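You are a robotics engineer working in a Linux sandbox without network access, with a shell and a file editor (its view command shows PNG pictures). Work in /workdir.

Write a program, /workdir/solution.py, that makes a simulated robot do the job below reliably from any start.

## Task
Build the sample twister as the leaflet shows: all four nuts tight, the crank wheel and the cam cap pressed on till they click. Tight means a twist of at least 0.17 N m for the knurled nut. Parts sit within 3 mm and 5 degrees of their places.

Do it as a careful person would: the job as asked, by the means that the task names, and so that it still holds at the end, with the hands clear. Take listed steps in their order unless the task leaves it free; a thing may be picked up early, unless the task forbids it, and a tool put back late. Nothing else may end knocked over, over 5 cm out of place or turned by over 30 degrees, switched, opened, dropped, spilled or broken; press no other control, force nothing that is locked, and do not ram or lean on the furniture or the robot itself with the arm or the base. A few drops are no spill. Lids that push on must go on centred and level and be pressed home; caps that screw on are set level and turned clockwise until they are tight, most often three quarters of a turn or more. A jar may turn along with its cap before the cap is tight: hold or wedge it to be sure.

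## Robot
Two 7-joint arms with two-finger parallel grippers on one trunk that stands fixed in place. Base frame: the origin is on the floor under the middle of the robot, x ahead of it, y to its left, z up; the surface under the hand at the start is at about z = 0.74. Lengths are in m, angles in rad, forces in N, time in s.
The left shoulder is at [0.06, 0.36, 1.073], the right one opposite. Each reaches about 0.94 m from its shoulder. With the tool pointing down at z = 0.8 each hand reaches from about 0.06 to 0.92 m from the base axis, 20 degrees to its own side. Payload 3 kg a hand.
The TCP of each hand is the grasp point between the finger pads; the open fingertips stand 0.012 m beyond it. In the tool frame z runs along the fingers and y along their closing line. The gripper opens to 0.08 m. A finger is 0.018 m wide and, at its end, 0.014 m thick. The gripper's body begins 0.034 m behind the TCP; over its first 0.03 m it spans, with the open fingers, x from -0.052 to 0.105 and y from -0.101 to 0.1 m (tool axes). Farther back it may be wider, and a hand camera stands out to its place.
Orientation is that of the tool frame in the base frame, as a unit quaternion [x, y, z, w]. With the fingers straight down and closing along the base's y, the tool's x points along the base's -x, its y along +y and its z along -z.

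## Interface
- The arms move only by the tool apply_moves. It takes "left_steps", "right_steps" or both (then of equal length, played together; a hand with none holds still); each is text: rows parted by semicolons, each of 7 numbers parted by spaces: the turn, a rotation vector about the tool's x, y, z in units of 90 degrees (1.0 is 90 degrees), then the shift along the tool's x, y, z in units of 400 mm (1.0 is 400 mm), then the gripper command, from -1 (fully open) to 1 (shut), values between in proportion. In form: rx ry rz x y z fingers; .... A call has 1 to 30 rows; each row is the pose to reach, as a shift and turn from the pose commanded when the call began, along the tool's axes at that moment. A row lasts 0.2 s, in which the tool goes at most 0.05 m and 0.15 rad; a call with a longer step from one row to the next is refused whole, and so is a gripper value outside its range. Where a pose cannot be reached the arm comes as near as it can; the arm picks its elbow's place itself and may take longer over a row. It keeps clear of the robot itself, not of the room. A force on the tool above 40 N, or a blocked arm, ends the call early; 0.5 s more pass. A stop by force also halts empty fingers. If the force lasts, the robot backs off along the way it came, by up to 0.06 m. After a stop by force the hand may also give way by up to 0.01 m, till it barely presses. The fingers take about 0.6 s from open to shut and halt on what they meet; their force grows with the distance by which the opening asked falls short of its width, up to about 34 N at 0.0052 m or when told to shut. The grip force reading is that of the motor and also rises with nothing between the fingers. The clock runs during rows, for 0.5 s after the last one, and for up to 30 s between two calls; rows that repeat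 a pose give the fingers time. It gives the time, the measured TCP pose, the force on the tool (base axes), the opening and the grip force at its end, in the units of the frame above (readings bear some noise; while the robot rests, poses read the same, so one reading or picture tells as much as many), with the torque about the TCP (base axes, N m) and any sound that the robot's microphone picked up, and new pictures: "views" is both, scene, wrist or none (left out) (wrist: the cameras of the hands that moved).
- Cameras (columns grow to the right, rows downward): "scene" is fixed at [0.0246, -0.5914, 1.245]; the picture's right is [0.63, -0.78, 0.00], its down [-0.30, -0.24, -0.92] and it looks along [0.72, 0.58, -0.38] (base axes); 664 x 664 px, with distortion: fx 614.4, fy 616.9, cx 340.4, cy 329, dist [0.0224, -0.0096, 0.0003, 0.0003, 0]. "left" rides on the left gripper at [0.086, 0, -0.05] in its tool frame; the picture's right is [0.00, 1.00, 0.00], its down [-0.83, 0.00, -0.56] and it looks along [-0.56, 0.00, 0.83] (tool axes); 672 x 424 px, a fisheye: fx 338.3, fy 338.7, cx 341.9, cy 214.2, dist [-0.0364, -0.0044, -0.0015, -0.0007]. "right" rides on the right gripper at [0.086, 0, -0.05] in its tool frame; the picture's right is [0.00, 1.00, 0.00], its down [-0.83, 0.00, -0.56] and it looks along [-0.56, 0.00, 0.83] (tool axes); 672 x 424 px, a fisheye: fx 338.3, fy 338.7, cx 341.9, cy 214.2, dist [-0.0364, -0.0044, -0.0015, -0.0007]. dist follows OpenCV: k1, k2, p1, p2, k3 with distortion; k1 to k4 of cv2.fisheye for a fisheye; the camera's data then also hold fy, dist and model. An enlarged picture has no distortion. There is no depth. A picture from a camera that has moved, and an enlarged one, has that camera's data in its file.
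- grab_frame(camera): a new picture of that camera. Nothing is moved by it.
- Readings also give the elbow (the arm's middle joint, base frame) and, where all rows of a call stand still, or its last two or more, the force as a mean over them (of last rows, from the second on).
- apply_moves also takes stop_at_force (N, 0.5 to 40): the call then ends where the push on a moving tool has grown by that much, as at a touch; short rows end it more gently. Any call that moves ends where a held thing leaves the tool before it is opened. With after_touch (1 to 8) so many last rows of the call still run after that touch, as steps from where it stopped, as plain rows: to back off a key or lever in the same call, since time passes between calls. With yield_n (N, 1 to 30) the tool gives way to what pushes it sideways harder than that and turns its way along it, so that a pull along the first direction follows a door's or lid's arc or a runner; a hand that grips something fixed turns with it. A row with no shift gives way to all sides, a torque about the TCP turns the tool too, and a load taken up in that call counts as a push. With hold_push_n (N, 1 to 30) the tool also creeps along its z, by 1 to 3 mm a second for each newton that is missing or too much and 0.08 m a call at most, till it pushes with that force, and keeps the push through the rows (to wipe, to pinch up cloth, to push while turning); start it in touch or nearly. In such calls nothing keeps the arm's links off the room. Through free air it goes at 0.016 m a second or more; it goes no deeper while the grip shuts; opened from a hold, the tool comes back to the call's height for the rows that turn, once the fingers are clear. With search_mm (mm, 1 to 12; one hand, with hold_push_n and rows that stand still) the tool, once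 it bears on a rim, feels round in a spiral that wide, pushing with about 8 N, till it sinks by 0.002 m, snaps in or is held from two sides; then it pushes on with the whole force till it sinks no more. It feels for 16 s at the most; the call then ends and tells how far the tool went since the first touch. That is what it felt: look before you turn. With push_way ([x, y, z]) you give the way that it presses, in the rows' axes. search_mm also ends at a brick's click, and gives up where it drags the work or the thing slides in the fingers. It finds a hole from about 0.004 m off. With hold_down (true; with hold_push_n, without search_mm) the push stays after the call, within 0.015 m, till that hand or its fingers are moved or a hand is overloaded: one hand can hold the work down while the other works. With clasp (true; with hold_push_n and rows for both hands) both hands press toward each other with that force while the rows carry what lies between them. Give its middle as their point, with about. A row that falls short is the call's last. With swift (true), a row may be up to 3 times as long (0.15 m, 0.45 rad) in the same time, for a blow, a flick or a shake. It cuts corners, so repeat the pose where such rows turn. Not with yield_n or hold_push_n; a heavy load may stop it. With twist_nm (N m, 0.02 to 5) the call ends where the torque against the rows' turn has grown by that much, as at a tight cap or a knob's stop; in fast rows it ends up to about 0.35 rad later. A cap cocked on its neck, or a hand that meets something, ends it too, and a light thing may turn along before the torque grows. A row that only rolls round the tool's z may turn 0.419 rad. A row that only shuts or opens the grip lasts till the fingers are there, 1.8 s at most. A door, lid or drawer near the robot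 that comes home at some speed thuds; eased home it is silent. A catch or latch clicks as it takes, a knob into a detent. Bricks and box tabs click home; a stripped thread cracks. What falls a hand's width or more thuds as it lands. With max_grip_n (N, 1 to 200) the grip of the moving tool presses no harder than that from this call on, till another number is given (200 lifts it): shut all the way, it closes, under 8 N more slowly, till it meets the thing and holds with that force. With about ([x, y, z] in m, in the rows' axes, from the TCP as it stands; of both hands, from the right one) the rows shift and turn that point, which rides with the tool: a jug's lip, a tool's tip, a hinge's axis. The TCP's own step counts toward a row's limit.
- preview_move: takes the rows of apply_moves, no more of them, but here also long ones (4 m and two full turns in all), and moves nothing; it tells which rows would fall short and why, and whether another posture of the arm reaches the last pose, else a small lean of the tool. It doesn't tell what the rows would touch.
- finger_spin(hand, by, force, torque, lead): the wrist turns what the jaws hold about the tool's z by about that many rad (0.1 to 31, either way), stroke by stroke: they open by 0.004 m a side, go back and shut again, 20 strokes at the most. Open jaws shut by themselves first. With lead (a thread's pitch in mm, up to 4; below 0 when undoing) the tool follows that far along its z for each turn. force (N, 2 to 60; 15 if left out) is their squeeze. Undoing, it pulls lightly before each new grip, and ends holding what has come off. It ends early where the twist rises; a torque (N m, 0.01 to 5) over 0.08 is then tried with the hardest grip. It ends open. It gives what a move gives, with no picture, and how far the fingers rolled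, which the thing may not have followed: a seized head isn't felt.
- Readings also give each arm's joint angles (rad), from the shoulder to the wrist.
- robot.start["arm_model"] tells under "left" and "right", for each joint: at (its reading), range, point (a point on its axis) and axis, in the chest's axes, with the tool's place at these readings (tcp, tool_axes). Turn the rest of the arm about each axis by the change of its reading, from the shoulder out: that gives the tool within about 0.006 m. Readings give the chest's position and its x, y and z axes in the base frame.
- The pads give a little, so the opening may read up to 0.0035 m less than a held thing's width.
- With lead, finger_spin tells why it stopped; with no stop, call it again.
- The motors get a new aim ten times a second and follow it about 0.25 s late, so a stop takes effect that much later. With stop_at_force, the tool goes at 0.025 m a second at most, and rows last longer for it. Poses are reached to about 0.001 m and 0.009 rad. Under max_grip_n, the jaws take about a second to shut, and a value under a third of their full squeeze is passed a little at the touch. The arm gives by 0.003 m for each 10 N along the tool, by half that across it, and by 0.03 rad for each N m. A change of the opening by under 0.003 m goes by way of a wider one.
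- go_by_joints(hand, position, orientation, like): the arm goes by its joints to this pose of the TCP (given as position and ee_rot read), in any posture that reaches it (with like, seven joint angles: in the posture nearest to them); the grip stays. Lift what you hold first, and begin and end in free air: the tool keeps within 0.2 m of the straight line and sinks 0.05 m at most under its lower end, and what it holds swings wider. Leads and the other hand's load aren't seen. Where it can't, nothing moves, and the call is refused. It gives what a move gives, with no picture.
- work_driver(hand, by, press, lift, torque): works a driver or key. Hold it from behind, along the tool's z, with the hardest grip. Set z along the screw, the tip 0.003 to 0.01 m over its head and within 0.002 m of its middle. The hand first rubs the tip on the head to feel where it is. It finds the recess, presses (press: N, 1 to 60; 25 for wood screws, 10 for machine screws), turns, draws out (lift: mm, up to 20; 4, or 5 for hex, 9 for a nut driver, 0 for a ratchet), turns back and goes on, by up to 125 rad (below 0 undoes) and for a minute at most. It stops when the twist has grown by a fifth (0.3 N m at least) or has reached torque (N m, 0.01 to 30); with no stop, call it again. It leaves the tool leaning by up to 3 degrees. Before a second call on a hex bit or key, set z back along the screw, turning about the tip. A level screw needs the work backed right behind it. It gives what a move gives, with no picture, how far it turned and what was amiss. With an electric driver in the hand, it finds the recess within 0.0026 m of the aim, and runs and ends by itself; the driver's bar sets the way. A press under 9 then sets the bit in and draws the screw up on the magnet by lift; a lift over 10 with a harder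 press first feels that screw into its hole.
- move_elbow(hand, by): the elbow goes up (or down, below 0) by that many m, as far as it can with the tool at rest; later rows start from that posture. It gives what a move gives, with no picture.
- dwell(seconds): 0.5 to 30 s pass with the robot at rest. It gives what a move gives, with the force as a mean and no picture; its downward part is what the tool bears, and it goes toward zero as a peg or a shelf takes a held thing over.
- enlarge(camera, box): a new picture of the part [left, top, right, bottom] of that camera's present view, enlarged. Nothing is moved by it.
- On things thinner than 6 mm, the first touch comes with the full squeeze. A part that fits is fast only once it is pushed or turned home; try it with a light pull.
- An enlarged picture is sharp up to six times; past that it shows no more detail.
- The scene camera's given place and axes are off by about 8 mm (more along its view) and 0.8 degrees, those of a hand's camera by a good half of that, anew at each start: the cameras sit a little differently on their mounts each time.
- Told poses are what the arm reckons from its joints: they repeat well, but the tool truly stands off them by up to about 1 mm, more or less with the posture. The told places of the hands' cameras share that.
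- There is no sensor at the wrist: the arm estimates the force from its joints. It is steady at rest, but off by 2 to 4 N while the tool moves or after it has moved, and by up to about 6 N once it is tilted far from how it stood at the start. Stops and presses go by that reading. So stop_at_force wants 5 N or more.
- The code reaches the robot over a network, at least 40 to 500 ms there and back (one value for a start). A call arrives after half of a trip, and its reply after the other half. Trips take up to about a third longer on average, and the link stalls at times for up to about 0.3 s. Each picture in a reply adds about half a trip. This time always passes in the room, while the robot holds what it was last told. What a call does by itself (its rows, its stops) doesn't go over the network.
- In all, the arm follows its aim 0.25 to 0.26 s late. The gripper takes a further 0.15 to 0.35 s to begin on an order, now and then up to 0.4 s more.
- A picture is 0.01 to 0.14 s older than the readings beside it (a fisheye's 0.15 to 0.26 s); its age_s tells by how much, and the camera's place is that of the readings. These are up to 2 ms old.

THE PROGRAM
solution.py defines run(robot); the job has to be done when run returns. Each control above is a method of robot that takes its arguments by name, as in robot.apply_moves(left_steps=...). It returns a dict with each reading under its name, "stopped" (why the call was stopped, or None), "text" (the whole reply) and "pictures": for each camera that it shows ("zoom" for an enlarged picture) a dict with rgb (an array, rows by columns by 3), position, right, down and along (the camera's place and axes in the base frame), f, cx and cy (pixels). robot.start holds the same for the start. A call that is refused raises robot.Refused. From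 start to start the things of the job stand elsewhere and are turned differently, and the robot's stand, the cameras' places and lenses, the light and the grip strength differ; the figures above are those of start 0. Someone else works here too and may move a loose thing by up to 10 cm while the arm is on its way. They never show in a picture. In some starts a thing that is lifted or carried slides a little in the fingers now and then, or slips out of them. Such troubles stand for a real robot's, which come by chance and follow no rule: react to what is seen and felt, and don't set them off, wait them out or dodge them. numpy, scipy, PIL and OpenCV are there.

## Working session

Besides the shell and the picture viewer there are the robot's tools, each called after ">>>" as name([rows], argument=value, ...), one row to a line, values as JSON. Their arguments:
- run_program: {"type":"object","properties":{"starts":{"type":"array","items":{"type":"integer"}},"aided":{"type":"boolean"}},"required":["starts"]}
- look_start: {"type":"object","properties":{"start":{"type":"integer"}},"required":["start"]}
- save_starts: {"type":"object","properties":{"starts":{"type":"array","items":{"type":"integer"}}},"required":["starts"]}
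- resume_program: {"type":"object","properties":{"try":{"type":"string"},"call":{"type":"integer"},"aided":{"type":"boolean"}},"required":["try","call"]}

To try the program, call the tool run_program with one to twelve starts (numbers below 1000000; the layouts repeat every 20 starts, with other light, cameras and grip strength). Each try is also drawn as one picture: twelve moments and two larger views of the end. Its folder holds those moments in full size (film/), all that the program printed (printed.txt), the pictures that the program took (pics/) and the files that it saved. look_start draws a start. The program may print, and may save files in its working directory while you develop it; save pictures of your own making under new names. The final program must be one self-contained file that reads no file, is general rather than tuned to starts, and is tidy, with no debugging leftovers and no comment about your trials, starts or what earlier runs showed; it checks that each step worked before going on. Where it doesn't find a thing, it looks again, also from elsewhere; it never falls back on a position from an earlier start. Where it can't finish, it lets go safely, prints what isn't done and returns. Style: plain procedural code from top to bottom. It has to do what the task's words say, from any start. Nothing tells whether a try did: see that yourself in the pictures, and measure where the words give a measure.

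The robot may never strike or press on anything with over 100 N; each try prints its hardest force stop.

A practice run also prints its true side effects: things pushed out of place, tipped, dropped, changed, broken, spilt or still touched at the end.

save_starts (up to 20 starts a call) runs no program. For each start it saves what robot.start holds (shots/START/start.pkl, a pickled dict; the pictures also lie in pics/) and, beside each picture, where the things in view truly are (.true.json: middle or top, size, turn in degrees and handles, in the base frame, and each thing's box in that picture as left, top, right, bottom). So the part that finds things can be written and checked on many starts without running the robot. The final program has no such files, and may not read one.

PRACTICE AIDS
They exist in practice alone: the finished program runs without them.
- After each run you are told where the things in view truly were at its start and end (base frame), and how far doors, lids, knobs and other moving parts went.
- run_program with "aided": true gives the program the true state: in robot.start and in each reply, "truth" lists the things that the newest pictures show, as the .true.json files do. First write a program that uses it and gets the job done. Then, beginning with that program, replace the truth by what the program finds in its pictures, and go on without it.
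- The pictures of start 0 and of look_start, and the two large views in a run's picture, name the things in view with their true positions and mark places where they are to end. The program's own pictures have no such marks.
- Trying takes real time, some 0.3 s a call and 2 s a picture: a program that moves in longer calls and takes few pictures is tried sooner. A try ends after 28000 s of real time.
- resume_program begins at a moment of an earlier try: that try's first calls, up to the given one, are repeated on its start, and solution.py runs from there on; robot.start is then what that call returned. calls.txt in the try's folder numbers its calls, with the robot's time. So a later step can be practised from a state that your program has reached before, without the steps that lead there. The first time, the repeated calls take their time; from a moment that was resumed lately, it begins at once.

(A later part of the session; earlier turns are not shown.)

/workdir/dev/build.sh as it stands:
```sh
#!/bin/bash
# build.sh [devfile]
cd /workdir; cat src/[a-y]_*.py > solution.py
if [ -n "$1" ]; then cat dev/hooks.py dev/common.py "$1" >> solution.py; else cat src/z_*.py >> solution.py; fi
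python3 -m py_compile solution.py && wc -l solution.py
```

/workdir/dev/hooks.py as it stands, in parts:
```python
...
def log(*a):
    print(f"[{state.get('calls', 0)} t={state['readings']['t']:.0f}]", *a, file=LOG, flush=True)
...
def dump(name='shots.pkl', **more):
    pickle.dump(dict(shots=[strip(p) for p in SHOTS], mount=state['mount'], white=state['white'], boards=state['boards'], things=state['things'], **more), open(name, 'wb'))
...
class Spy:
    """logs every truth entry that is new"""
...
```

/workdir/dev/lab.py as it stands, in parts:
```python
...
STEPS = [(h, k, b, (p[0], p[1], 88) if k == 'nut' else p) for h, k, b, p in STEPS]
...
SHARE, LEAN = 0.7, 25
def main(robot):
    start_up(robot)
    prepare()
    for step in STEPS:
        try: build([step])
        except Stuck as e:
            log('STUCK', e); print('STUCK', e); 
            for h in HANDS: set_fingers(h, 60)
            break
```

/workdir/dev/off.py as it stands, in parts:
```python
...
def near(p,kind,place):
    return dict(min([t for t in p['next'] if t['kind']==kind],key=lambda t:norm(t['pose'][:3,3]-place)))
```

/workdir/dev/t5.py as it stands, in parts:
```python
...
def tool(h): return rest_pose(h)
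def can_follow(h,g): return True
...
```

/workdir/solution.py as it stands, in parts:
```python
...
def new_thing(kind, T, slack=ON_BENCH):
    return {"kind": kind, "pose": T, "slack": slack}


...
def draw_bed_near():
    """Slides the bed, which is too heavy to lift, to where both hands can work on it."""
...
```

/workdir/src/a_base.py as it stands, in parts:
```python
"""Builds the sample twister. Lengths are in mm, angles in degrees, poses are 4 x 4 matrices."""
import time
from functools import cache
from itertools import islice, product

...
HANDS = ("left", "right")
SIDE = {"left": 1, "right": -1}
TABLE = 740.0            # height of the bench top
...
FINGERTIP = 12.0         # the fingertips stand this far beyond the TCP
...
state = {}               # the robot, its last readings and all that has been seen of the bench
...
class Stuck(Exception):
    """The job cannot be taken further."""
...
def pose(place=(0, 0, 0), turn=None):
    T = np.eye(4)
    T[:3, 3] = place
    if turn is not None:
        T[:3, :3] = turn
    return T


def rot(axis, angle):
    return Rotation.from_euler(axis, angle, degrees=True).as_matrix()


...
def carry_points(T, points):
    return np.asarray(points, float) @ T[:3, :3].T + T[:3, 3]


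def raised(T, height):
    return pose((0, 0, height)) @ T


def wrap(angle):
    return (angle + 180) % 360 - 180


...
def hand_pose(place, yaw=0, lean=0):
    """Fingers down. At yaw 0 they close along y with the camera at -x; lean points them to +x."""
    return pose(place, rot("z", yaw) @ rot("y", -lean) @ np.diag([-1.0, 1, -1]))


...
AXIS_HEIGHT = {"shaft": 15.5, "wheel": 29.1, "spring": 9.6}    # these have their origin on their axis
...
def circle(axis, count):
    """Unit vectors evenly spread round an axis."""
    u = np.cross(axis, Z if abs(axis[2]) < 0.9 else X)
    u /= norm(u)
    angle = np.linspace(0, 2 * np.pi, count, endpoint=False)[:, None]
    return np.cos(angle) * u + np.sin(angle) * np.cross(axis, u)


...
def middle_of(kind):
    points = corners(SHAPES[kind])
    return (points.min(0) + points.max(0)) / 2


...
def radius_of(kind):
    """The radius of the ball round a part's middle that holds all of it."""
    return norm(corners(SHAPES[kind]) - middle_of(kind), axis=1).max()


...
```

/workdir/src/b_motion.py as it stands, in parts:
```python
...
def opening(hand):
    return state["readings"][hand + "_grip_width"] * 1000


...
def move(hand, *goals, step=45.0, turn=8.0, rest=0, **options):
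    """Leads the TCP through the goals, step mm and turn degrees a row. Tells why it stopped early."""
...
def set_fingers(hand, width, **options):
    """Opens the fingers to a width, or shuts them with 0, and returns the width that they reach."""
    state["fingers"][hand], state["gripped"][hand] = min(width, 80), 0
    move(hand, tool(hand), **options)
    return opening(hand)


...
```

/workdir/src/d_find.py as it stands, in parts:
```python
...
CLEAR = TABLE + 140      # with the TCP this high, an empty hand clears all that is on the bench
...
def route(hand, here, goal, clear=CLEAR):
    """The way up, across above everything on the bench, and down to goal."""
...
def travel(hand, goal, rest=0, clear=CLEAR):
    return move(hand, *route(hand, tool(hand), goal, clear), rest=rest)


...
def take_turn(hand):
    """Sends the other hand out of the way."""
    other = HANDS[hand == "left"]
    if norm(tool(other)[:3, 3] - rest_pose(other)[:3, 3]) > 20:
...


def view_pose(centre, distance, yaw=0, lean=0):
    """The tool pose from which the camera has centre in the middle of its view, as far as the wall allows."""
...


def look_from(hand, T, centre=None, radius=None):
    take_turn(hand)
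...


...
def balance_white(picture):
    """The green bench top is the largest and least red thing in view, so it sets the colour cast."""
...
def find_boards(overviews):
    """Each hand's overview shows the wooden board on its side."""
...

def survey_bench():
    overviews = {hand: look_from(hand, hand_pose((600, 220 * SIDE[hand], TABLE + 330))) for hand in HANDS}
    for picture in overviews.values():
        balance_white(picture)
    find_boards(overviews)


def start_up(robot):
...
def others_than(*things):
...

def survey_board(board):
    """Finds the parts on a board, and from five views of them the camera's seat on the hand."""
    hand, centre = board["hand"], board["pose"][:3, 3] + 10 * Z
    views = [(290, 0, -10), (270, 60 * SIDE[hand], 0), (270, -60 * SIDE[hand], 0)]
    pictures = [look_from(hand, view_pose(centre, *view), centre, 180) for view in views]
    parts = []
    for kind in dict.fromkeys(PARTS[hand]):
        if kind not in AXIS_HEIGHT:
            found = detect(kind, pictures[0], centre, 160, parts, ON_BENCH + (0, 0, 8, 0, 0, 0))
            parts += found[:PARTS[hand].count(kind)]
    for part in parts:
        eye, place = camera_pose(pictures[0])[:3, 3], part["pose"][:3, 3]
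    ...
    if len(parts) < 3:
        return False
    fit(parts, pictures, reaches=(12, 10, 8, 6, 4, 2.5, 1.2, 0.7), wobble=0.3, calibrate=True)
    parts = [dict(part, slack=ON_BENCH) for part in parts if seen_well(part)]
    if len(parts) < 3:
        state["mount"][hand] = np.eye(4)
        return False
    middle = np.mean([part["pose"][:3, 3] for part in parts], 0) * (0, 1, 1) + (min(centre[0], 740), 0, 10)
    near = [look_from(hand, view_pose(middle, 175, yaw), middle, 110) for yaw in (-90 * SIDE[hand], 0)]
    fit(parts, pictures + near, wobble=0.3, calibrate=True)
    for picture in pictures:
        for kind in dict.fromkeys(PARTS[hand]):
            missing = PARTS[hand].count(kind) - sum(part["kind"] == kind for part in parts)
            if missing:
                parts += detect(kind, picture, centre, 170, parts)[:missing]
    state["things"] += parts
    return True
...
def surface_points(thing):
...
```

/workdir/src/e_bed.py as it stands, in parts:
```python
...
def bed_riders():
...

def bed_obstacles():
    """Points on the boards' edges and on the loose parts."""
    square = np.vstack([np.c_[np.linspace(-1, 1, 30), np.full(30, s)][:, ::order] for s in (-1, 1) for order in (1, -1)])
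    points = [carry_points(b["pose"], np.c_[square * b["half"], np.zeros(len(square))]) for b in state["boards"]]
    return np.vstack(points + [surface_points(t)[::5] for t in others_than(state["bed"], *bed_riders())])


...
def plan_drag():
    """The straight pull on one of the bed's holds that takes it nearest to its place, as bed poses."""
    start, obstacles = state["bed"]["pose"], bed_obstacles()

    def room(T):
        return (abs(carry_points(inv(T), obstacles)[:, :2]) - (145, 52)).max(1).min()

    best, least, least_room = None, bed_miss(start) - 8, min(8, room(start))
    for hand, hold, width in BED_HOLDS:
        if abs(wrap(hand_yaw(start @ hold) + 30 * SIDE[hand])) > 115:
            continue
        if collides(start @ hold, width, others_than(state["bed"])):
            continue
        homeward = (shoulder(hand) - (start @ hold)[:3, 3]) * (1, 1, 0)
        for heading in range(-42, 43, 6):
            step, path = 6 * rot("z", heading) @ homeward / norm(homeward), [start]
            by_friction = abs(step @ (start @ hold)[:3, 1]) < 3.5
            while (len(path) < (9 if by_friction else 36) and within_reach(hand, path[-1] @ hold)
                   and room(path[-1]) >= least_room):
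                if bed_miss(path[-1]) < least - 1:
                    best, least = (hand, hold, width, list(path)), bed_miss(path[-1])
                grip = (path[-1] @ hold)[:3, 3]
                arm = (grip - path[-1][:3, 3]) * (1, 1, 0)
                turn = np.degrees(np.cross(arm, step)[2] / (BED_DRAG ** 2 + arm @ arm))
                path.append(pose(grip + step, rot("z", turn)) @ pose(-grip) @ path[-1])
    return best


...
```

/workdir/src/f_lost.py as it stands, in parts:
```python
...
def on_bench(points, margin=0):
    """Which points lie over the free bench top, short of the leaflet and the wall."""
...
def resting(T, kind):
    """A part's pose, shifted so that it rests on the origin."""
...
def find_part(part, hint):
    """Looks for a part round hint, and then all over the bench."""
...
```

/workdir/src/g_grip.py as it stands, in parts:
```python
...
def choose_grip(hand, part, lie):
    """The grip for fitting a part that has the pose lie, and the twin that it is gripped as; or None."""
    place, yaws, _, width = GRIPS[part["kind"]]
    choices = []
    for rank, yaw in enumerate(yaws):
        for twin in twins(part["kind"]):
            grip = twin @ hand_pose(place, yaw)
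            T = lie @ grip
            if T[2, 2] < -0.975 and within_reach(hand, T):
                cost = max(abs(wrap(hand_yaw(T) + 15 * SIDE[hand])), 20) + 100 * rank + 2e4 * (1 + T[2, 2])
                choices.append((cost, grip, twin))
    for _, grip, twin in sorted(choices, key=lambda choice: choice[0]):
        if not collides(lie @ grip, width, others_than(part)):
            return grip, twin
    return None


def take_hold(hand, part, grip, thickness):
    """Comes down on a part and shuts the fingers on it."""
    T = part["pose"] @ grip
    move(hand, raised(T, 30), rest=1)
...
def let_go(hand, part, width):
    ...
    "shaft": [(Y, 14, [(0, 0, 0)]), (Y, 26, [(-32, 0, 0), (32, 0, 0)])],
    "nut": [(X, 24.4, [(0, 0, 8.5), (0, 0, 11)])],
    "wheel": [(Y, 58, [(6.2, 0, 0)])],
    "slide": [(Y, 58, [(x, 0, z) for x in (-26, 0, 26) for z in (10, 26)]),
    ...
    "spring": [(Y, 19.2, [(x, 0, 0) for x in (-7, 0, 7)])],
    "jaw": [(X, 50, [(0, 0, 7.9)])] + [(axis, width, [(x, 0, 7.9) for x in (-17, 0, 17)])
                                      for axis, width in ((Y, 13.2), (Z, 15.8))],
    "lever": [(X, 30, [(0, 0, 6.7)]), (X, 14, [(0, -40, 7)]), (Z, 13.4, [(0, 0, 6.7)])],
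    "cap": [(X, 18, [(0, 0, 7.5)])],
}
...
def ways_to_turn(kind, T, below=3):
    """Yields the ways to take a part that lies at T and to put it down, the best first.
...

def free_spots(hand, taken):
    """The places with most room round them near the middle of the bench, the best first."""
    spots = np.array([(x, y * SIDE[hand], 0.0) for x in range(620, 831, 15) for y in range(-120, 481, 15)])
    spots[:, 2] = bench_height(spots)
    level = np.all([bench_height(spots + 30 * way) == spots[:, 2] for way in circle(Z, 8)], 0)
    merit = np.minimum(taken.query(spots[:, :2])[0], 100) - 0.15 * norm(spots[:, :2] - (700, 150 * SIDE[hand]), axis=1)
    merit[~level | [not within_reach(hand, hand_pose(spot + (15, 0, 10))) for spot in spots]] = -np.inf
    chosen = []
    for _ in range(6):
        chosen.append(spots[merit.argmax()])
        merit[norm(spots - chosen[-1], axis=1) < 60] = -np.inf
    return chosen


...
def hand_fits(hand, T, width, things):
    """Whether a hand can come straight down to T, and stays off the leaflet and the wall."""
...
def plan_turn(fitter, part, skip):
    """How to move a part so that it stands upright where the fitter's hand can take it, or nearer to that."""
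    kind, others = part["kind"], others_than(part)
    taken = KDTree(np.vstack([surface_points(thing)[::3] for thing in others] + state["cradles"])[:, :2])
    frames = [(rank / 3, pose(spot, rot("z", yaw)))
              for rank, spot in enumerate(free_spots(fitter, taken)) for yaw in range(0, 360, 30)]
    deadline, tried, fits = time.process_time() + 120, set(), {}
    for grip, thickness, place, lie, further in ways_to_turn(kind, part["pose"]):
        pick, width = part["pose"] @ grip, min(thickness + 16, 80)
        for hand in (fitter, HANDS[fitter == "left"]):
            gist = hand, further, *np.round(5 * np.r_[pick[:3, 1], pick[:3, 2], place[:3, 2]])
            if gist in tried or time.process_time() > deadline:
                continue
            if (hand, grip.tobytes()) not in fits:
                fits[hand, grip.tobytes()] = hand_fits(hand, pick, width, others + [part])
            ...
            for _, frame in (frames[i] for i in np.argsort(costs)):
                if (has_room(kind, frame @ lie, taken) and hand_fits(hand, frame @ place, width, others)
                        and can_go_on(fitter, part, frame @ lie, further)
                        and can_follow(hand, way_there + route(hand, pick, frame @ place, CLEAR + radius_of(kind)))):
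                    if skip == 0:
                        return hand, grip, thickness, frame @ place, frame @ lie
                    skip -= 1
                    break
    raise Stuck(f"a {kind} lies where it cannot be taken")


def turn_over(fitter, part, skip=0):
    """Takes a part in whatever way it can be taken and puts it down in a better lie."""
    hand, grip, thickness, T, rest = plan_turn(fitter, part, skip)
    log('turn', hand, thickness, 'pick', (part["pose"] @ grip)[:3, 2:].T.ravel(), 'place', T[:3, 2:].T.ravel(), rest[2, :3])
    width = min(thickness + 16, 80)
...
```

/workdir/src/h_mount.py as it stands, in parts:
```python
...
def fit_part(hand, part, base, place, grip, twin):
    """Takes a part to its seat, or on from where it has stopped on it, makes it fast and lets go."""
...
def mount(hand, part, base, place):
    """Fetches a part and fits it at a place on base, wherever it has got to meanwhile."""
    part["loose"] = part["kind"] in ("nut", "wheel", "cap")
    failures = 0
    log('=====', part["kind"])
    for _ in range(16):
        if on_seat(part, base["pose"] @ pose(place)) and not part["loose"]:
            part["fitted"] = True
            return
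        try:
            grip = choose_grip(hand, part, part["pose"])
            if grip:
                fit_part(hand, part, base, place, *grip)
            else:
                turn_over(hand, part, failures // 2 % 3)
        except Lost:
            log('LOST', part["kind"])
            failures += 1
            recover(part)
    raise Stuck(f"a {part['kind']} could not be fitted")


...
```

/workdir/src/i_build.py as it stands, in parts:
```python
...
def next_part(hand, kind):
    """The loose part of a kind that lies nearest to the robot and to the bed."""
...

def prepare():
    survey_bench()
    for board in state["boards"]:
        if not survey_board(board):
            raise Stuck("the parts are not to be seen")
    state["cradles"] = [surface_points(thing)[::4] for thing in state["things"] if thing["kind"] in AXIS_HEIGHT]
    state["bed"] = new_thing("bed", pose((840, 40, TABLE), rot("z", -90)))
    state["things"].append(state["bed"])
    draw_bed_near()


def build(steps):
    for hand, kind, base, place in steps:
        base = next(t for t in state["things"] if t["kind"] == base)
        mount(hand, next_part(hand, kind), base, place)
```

```bash
cd /workdir && python3 - <<'E'
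def sub(f,a,b,n=1):
    s=open(f).read(); assert s.count(a)>=1,(f,a); open(f,'w').write(s.replace(a,b) if n==0 else s.replace(a,b,n))
sub('src/e_bed.py','''def bed_obstacles():
    """Points on the boards' edges and on the loose parts."""
    square = np.vstack([np.c_[np.linspace(-1, 1, 30), np.full(30, s)][:, ::order] for s in (-1, 1) for order in (1, -1)])
    points = [carry_points(b["pose"], np.c_[square * b["half"], np.zeros(len(square))]) for b in state["boards"]]
    return np.vstack(points + [surface_points(t)[::5] for t in others_than(state["bed"], *bed_riders())])
''','''def obstacle_points(things):
    """Points on the boards' edges and on the things."""
    side = np.c_[np.linspace(-1, 1, 60), np.ones(60), np.zeros(60)]
    square = np.vstack([side @ rot("z", yaw) for yaw in (0, 90, 180, 270)])
    edges = [carry_points(board["pose"], square * (*board["half"], 0)) for board in state["boards"]]
    return np.vstack(edges + [surface_points(thing)[::3] for thing in things])
''')
sub('src/e_bed.py','start, obstacles = state["bed"]["pose"], bed_obstacles()','start, obstacles = state["bed"]["pose"], obstacle_points(others_than(state["bed"]))')
sub('src/g_grip.py','''    raise Stuck(f"a {kind} lies where it cannot be taken")


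def turn_over(fitter, part, skip=0):
    """Takes a part in whatever way it can be taken and puts it down in a better lie."""
    hand, grip, thickness, T, rest = plan_turn(fitter, part, skip)
''','''    return None


def turn_over(part, hand, grip, thickness, T, rest):
    """Takes a part with a grip and lets it go at the hand's pose T, so that it sinks into the pose rest."""
''')
sub('src/g_grip.py','''def free_spots(hand, taken):
    """The places with most room round them near the middle of the bench, the best first."""
''','''def taken_places(part):
    """Where on the bench there is something other than a part."""
    return KDTree(np.vstack([surface_points(thing)[::3] for thing in others_than(part)] + state["cradles"])[:, :2])


def roominess(hand, spots, taken):
    """How good places are to work at: with room round them and near the middle of a hand's side."""
    return np.minimum(taken.query(spots[..., :2])[0], 100) - 0.15 * norm(spots[..., :2] - (700, 150 * SIDE[hand]), axis=-1)


def free_spots(hand, taken):
    """The best level places to put a part down at."""
''')
sub('src/g_grip.py','''    merit = np.minimum(taken.query(spots[:, :2])[0], 100) - 0.15 * norm(spots[:, :2] - (700, 150 * SIDE[hand]), axis=1)
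''','''    merit = roominess(hand, spots, taken)
''')
sub('src/g_grip.py','''    kind, others = part["kind"], others_than(part)
    taken = KDTree(np.vstack([surface_points(thing)[::3] for thing in others] + state["cradles"])[:, :2])
''','''    kind, others, taken = part["kind"], others_than(part), taken_places(part)
''')
open('src/g_grip.py','a').write('''

def free_shifts(fitter, part):
    """The straight shifts for which a part has a free way, those that give it most room first."""
    points, taken = surface_points(part), taken_places(part)
    obstacles = obstacle_points(others_than(part))
    walls = KDTree(obstacles[obstacles[:, 2] > points[:, 2].min() + 3, :2])
    least_gap = min(walls.query(points[:, :2])[0].min(), 5) - 1.5
    shifts = []
    for way in circle(Z, 16):
        for length in range(5, 131, 5):
            moved = points + length * way
            if walls.query(moved[:, :2])[0].min() < least_gap or not on_bench(moved, 15).all():
                break
            if length % 30 == 10:
                shifts.append((roominess(fitter, moved.mean(0), taken) - 0.1 * length, length * way))
    return [shift for _, shift in sorted(shifts, key=lambda entry: -entry[0]) if norm(shift) > 20]


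def push_aside(fitter, part):
    """Pushes a part that cannot be taken where it lies to a better place, with shut fingers."""
    others, points = others_than(part), surface_points(part)
    middle = carry_points(part["pose"], middle_of(part["kind"]))
    hands = sorted(HANDS, key=lambda hand: -SIDE[hand] * middle[1])
    for shift, lean, height, hand in product(free_shifts(fitter, part), (0, 30), (4, 11), hands):
        way = shift / norm(shift)
        run_up = 20 + ((middle - points) @ way).max()
        tip = np.r_[middle[:2], points[:, 2].min() + height + lean / 6] - run_up * way
        for yaw in sorted(range(-90, 91, 30), key=lambda yaw: abs(wrap(2 * yaw - np.degrees(2 * np.arctan2(way[1], way[0]))))):
            start = hand_pose(tip, yaw, lean) @ pose(-FINGERTIP * Z)
            path = [pose(share * (shift + 10 * way)) @ start for share in np.linspace(0, 1, 6)]
            if (hand_fits(hand, start, 0, [part]) and all(hand_fits(hand, T, 0, others) for T in path)
                    and can_follow(hand, route(hand, tool(hand), start) + path[-1:])):
                log('nudge', hand, tip, shift, yaw, lean)
                take_turn(hand)
                set_fingers(hand, 0)
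                travel(hand, raised(start, 40))
                if not move(hand, start, step=5, stop_at_force=8):
                    move(hand, path[-1], step=5, stop_at_force=12)
                move(hand, pose(-5 * way) @ tool(hand), raised(tool(hand), 60), step=20)
                return find_part(part, middle + shift)
    raise Stuck(f"a {part['kind']} lies where it cannot be taken")


def put_aside(hand, part):
    """Lays a held part down at a free place."""
    spot = free_spots(hand, taken_places(part))[0]
    T = pose(spot) @ resting(tool(hand) @ part["held"], part["kind"]) @ inv(part["held"])
    travel(hand, raised(T, 15), clear=CLEAR + radius_of(part["kind"]))
    move(hand, T, step=3, stop_at_force=6)
    let_go(hand, part, opening(hand) + 14)
''')
sub('src/h_mount.py','''            if grip:
                fit_part(hand, part, base, place, *grip)
            else:
                turn_over(hand, part, failures // 2 % 3)
''','''            if grip:
                fit_part(hand, part, base, place, *grip)
            elif plan := plan_turn(hand, part, failures // 2 % 3):
                turn_over(part, *plan)
            else:
                push_aside(hand, part)
''')
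E
python3 dev/t5.py 2>&1 | tail -5; sed -n 1,12p runs/018_start8/calls.txt; cat runs/018_start8/printed.txt | head
```

```text
Traceback (most recent call last):
  File "/workdir/dev/t5.py", line 19, in <module>
    try: hand,grip,th,T,rest=plan_turn(h,part,0)
         ^^^^^^^^^^^^^^^^^^^
TypeError: cannot unpack non-iterable NoneType object
1 1.5 s apply_moves
2 3.6 s apply_moves
3 3.9 s grab_frame
4 5.8 s apply_moves
5 8.0 s apply_moves
6 8.2 s grab_frame
7 10.1 s apply_moves
8 12.3 s apply_moves
9 12.5 s enlarge
10 15.6 s apply_moves
11 15.9 s enlarge
12 20.6 s apply_moves
done 1788 s
```

```bash
cd /workdir && python3 - <<'E'
def sub(f,a,b,n=1):
    s=open(f).read(); assert s.count(a)>=1,(f,a); open(f,'w').write(s.replace(a,b) if n==0 else s.replace(a,b,n))
s=open('src/i_build.py').read()
s=s[:s.index('def prepare')]+'''def prepare():
    """Finds the boards, the parts and the bed, and draws the bed near."""
    if not any(survey_bench(x) for x in (600, 560, 650)):
        raise Stuck("the two boards are not to be seen")
    for board in state["boards"]:
        if not any(survey_board(board, yaw) for yaw in (0, 25, -25)):
            raise Stuck("the parts on a board are not to be seen")
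    state["cradles"] = [surface_points(thing)[::4] for thing in state["things"] if thing["kind"] in AXIS_HEIGHT]
    state["bed"] = new_thing("bed", pose((840, 40, TABLE), rot("z", -90)))
    state["things"].append(state["bed"])
    draw_bed_near()


def clear_hands():
    """Lays down what a hand may still hold, and takes both hands away."""
    for hand, part in product(HANDS, state["things"]):
        if state["gripped"][hand] and "held" in part:
            with suppress(Lost):
                put_aside(hand, part)
    for hand in HANDS:
        state["gripped"][hand] = 0
        take_turn(hand)


def run(robot):
    start_up(robot)
    steps = list(STEPS)
    try:
        prepare()
        while steps:
            hand, kind, base, place = steps[0]
            mount(hand, next_part(hand, kind), next(t for t in state["things"] if t["kind"] == base), place)
            steps.pop(0)
        print("The twister is built.")
    except (Stuck, robot.Refused) as trouble:
        print(f"Stopped: {trouble}. Not fitted: {', '.join(step[1] for step in steps)}.")
    clear_hands()
'''
open('src/i_build.py','w').write(s)
sub('src/a_base.py','import time\n','import time\nfrom contextlib import suppress\n')
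sub('src/d_find.py','''def survey_bench():
    overviews = {hand: look_from(hand, hand_pose((600, 220 * SIDE[hand], TABLE + 330))) for hand in HANDS}
    for picture in overviews.values():
        balance_white(picture)
    find_boards(overviews)
''','''def survey_bench(x):
    overviews = {hand: look_from(hand, hand_pose((x, 220 * SIDE[hand], TABLE + 330))) for hand in HANDS}
    for picture in overviews.values():
        balance_white(picture)
    find_boards(overviews)
    return len(state["boards"]) == 2
''')
sub('src/d_find.py','def survey_board(board):','def survey_board(board, yaw):')
sub('src/d_find.py','views = [(290, 0, -10), (270','views = [(290, yaw, -10), (270')
sub('src/d_find.py','view_pose(middle, 175, yaw), middle, 110) for yaw in (-90 * SIDE[hand], 0)]','view_pose(middle, 175, turn), middle, 110) for turn in (-90 * SIDE[hand], 0)]')
open('dev/build.sh','w').write('''#!/bin/bash
# build.sh [devfile]: without a dev file, the final program
cd /workdir
if [ -n "$1" ]; then cat src/*.py dev/hooks.py dev/common.py "$1" > solution.py; else cat src/*.py | grep -v "^ *log(" > solution.py; fi
python3 -m py_compile solution.py && wc -l solution.py
''')
open('dev/common.py','w').write('''_run = run
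def run(robot):
    t0 = time.time()
    try:
        _run(Spy(robot))
    except Exception:
        log(traceback.format_exc())
        print(traceback.format_exc()[-200:])
    print(round(time.time() - t0), 's', resource.getrusage(resource.RUSAGE_SELF).ru_maxrss // 1024, 'MB')
    dump()
''')
s=open('dev/lab.py').read(); open('dev/lab.py','w').write(s[:s.index('def main')])
open('dev/plain.py','w').write('')
sub('dev/t5.py',"""try: hand,grip,th,T,rest=plan_turn(h,part,0)
            except Stuck:""","""try: hand,grip,th,T,rest=plan_turn(h,part,0)
            except TypeError:""")
E
tail -c 200 src/g_grip.py; head -c 100 src/h_mount.py; sed -i '1i\\n' src/h_mount.py; sed -i '1i\\n' src/g_grip.py; timeout 500 python3 dev/t5.py 2>&1 | cut -c1-190; dev/build.sh dev/plain.py
```

```text
"held"], part["kind"]) @ inv(part["held"])
    travel(hand, raised(T, 15), clear=CLEAR + radius_of(part["kind"]))
    move(hand, T, step=3, stop_at_force=6)
    let_go(hand, part, opening(hand) + 14)
# ---------------------------------------------------------------- setting parts on their seats

# F1902 solution.py
```

```bash
cd /workdir && ls src && python3 -m py_compile solution.py && wc -l solution.py && (timeout 200 python3 -u dev/t5.py block nut 2>&1 | cut -c1-190)
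```

```text
a_base.py
b_motion.py
c_vision.py
d_find.py
e_bed.py
f_lost.py
g_grip.py
h_mount.py
i_build.py
1902 solution.py
bed(646.4,38.5,740.7,-102.4|0.72)
block [-0. -0. -1.] l w20 -48@94->42@-60 res0 (763,-63) | r w20 30@120->-60@180 res0 (628,-450) | OK 0.5s
block [-0. -0. -1.] r w20 30@72->-60@120 res0 (643,-438) | r w20 42@120->-48@180 res0 (629,-450) | OK 0.4s
block [1. 0. 0.] r w44 -42@142->48@30 res0 (644,-453) | r w20 42@-60->-48@180 res0 (629,-450) | OK 0.3s
block [1. 0. 0.] r w44 -42@-108->48@30 res0 (644,-453) | r w20 42@120->-48@180 res0 (629,-450) | OK 0.2s
block [0. 1. 0.] r w20 6@22->6@90 res0 (770,-87) | l w20 42@-90->-48@90 res0 (770,-54) | OK 1.9s
block [0. 1. 0.] r w20 12@62->12@90 res0 (770,-87) | l w20 42@-90->-48@90 res0 (770,-54) | OK 2.0s
nut [-0. -0. -1.] STUCK 127.8s
```

```bash
cd /workdir && cat > dev/t8.py <<'E'
s=open('/workdir/dev/t5.py').read(); exec(s[:s.index('rng=')])
kind='nut'; part=[t for t in state['things'] if t['kind']==kind][0]
part['pose']=pose((815,-30,740))@resting(pose(turn=rot('x',180)),kind)
lean=lambda T: round(np.degrees(np.arccos(-T[2,2]))*np.sign(-T[2,0]))
t0=time.time(); W=list(ways_to_turn(kind,part['pose'])); print(len(W),time.time()-t0)
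from collections import Counter
print(Counter((lean(part['pose']@g),lean(pl),f) for g,th,pl,lie,f in W))
T=pose((700,-300,749))@resting(pose(turn=rot('x',90)),kind)
W=list(ways_to_turn(kind,T,1)); print(len(W))
print(Counter((lean(T@g),lean(pl),f) for g,th,pl,lie,f in W))
E
timeout 300 python3 -u dev/t8.py | cut -c1-1500
```

```text
bed(646.4,38.5,740.7,-102.4|0.72)
3264 0.42522144317626953/workdir/dev/t8.py:4: RuntimeWarning: invalid value encountered in arccos
  lean=lambda T: round(np.degrees(np.arccos(-T[2,2]))*np.sign(-T[2,0]))
Traceback (most recent call last):
  File "/workdir/dev/t8.py", line 7, in <module>
    print(Counter((lean(part['pose']@g),lean(pl),f) for g,th,pl,lie,f in W))
          ~~~~~~~^^^^^^^^^^^^^^^^^^^^^^^^^^^^^^^^^^^^^^^^^^^^^^^^^^^^^^^^^^
  File "/workdir/dev/t8.py", line 7, in <genexpr>
    print(Counter((lean(part['pose']@g),lean(pl),f) for g,th,pl,lie,f in W))
                   ~~~~^^^^^^^^^^^^^^^^
  File "/workdir/dev/t8.py", line 4, in <lambda>
    lean=lambda T: round(np.degrees(np.arccos(-T[2,2]))*np.sign(-T[2,0]))
                   ~~~~~^^^^^^^^^^^^^^^^^^^^^^^^^^^^^^^^^^^^^^^^^^^^^^^^^
ValueError: cannot convert float NaN to integer
```

```bash
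cd /workdir && sed -i 's/np.arccos(-T\[2,2\])/np.arccos(min(1,-T[2,2]))/' dev/t8.py dev/t5.py && timeout 300 python3 -u dev/t8.py | cut -c1-1500
```

```text
bed(646.4,38.5,740.7,-102.4|0.72)
3264 0.4303734302520752
Counter({(0, 0, 2): 144, (-6, 0, 2): 144, (6, 0, 2): 144, (0, -6, 2): 144, (0, 6, 2): 144, (6, -6, 2): 144, (-6, 6, 2): 144, (0, 12, 2): 144, (0, -12, 2): 144, (6, -12, 2): 144, (-6, 12, 2): 144, (0, -18, 2): 144, (0, 18, 2): 144, (6, 18, 2): 96, (-6, -18, 2): 96, (6, 24, 2): 96, (-6, -24, 2): 96, (-6, -12, 2): 48, (6, 12, 2): 48, (-12, -6, 2): 48, (12, 6, 2): 48, (12, 18, 2): 48, (18, 12, 2): 48, (-12, -18, 2): 48, (-18, -12, 2): 48, (-12, 0, 2): 48, (12, 0, 2): 48, (-18, -6, 2): 48, (18, 6, 2): 48, (-12, -24, 2): 48, (12, 24, 2): 48, (-18, -30, 2): 48, (-12, 6, 2): 48, (12, -6, 2): 48, (-18, 0, 2): 48, (18, 0, 2): 48, (-12, -30, 2): 48, (-18, -36, 2): 48})
60
Counter({(18, -48, 0): 10, (-48, 18, 0): 10, (-42, 24, 0): 8, (-48, 24, 0): 6, (24, -48, 0): 6, (24, -42, 0): 6, (-54, 18, 0): 4, (-54, 12, 0): 4, (-54, 24, 0): 2, (18, -54, 0): 2, (12, -54, 0): 2})
```

```bash
cd /workdir && sed -i 's/"nut": \[(X, 24.4, \[(0, 0, 8.5), (0, 0, 11)\])\]/"nut": [(X, 24.4, [(0, 0, z) for z in (7.3, 10, 12.5)])]/; s/"cap": \[(X, 18, \[(0, 0, 7.5)\])\]/"cap": [(X, 18, [(0, 0, z) for z in (5, 7.5, 10)])]/; s/process_time() + 120/process_time() + 60/' src/g_grip.py && (timeout 280 python3 -u dev/t5.py nut cap cover spring > /tmp/a.txt 2>&1 & timeout 280 python3 -u dev/t5.py shaft wheel slide jaw lever > /tmp/b.txt 2>&1; wait); cut -c1-170 /tmp/a.txt /tmp/b.txt
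```

```text
bed(646.4,38.5,740.7,-102.4|0.72)
nut [-0. -0. -1.] r w24 -48@-116->24@30 res18 (704,-484) | r w24 18@-150->-48@-150 res24 (649,-451) | OK 1.4s
nut [-0. -0. -1.] r w24 -48@147->24@30 res18 (704,-484) | r w24 18@-150->-48@-150 res24 (649,-451) | OK 0.9s
nut [0. 1. 0.] r w24 -30@142->-30@90 res0 (650,-451) | r w24 24@90->-48@-150 res18 (648,-451) | OK 2.4s
nut [0. 1. 0.] r w24 24@72->-48@-150 res18 (648,-451) | OK 0.1s
nut (0, 0.72, 0.69) r w24 -14@-158->-48@-150 res12 (652,-449) | OK 0.3s
nut (0, 0.72, 0.69) r w24 -20@-118->-48@-150 res18 (652,-449) | OK 0.4s
cap [-0. -0. -1.] l w18 -48@88->24@60 res18 (797,130) | l w18 12@-120->-54@-150 res24 (812,193) | OK 0.8s
cap [-0. -0. -1.] l w18 -48@102->24@60 res18 (797,130) | l w18 12@-120->-54@-150 res24 (812,193) | OK 0.8s
cap [0. 1. 0.] l w18 -48@108->24@60 res18 (812,190) | OK 0.1s
cap [0. 1. 0.] l w18 6@-80->0@-90 res6 (815,195) | l w18 12@90->-54@-150 res24 (812,193) | OK 0.3s
cover [-0. -0. -1.] r w20 12@1->-72@120 res6 (649,-448) | r w20 36@120->-54@180 res0 (651,-450) | OK 0.6s
cover [-0. -0. -1.] l w20 -42@104->48@-90 res0 (770,-69) | r w20 -60@-90->24@-0 res6 (627,-450) | OK 0.3s
cover [1. 0. 0.] r w22 -36@-151->54@-0 res0 (644,-450) | r w20 36@-90->-48@180 res6 (627,-450) | OK 0.3s
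cover [1. 0. 0.] r w22 18@14->-72@180 res0 (644,-450) | r w20 36@90->-54@180 res0 (651,-450) | OK 0.3s
spring [1. 0. 0.] l w19 -48@-131->24@60 res18 (811,189) | OK 0.4s
spring [1. 0. 0.] l w19 -48@133->24@60 res18 (811,189) | OK 0.3s
bed(646.4,38.5,740.7,-102.4|0.72)
shaft (0.3, 0, 1) r w14 -13@-176->-30@120 res0 (766,-67) | OK 0.2s
shaft (0.3, 0, 1) r w14 -17@162->0@30 res0 (763,-79) | OK 0.1s
wheel [1. 0. 0.] STUCK 31.6s
wheel [1. 0. 0.] STUCK 31.4s
wheel (-0.866, 0, -0.5) r w58 -32@-81->30@30 res0 (636,-458) | OK 0.2s
wheel (-0.866, 0, -0.5) r w58 21@126->-48@-150 res0 (633,-460) | OK 0.4s
slide [1. 0. 0.] l w58 48@-62->-42@-150 res0 (776,121) | OK 0.3s
slide [1. 0. 0.] l w58 0@-33->0@-120 res0 (803,140) | l w58 48@60->-42@-150 res0 (776,121) | OK 0.6s
slide [0. 1. 0.] l w75 42@-72->-48@-150 res0 (783,125) | OK 0.1s
slide [0. 1. 0.] l w52 30@10->-60@180 res0 (658,339) | l w58 36@-90->-54@180 res0 (652,345) | OK 0.5s
slide [-0. -1. -0.] l w75 0@1->0@-120 res0 (803,140) | l w75 42@60->-48@-150 res0 (783,125) | OK 0.6s
slide [-0. -1. -0.] l w75 0@-76->0@-120 res0 (803,140) | l w75 42@60->-48@-150 res0 (783,125) | OK 0.6s
slide (0, 0.4, -0.9) l w58 47@-61->-48@-120 res0 (668,325) | l w58 48@-120->-42@-150 res0 (776,121) | OK 0.4s
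slide (0, 0.4, -0.9) l w58 -63@104->30@-90 res0 (770,83) | r w58 42@90->-48@-120 res0 (786,111) | OK 0.6s
jaw [0. 1. 0.] STUCK 47.3s
jaw [0. 1. 0.] STUCK 17.5s
jaw [1. 0. 0.] l w13 36@48->-42@-150 res12 (799,186) | OK 0.1s
jaw [1. 0. 0.] l w13 30@-35->-48@180 res12 (797,195) | OK 0.1s
lever (0, 0.3, 1) l w30 -5@-17->6@-60 res6 (787,157) | OK 0.1s
lever (0, 0.3, 1) l w30 -5@4->6@-60 res6 (787,157) | OK 0.1s
```

```bash
cd /workdir && python3 - <<'E'
def sub(f,a,b):
    s=open(f).read(); assert s.count(a)==1,(f,a); open(f,'w').write(s.replace(a,b))
sub('src/g_grip.py','"wheel": [(Y, 58, [(6.2, 0, 0)])],','"wheel": [(Y, 58, [(6.2, 0, 0), (8.6, 0, 0)])],')
sub('src/g_grip.py','''    "jaw": [(X, 50, [(0, 0, 7.9)])] + [(axis, width, [(x, 0, 7.9) for x in (-17, 0, 17)])
                                      for axis, width in ((Y, 13.2), (Z, 15.8))],''','''    "jaw": [(X, 50, [(0, y, 9.5) for y in (-2.5, 2.5)]), (Y, 13.2, [(x, 0, 9.5) for x in (-17, 0, 17)]),
            (Z, 15.8, [(x, y, 7.9) for x in (-17, 0, 17) for y in (-2.5, 2.5)])],''')
E
timeout 200 python3 -u dev/t5.py wheel jaw 2>&1 | cut -c1-170; dev/build.sh dev/plain.py; free -m | head -2
```

```text
bed(646.4,38.5,740.7,-102.4|0.72)
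wheel [1. 0. 0.] r w58 24@79->-60@180 res6 (821,-480) | OK 0.4s
wheel [1. 0. 0.] r w58 24@-18->-60@180 res6 (821,-480) | OK 0.3s
wheel (-0.866, 0, -0.5) r w58 -30@-128->30@30 res0 (638,-457) | OK 0.2s
wheel (-0.866, 0, -0.5) r w58 -30@162->30@30 res0 (638,-457) | OK 0.2s
jaw [0. 1. 0.] l w50 -48@-158->24@60 res18 (811,187) | OK 0.3s
jaw [0. 1. 0.] l w50 24@62->-48@-150 res18 (793,131) | OK 0.1s
jaw [1. 0. 0.] l w13 36@-62->-48@-150 res6 (802,187) | OK 0.1s
jaw [1. 0. 0.] l w13 -60@147->24@60 res6 (793,123) | OK 0.1s
1902 solution.py
               total        used        free      shared  buff/cache   available
Mem:            3984         408        3444          13         354        3575
```

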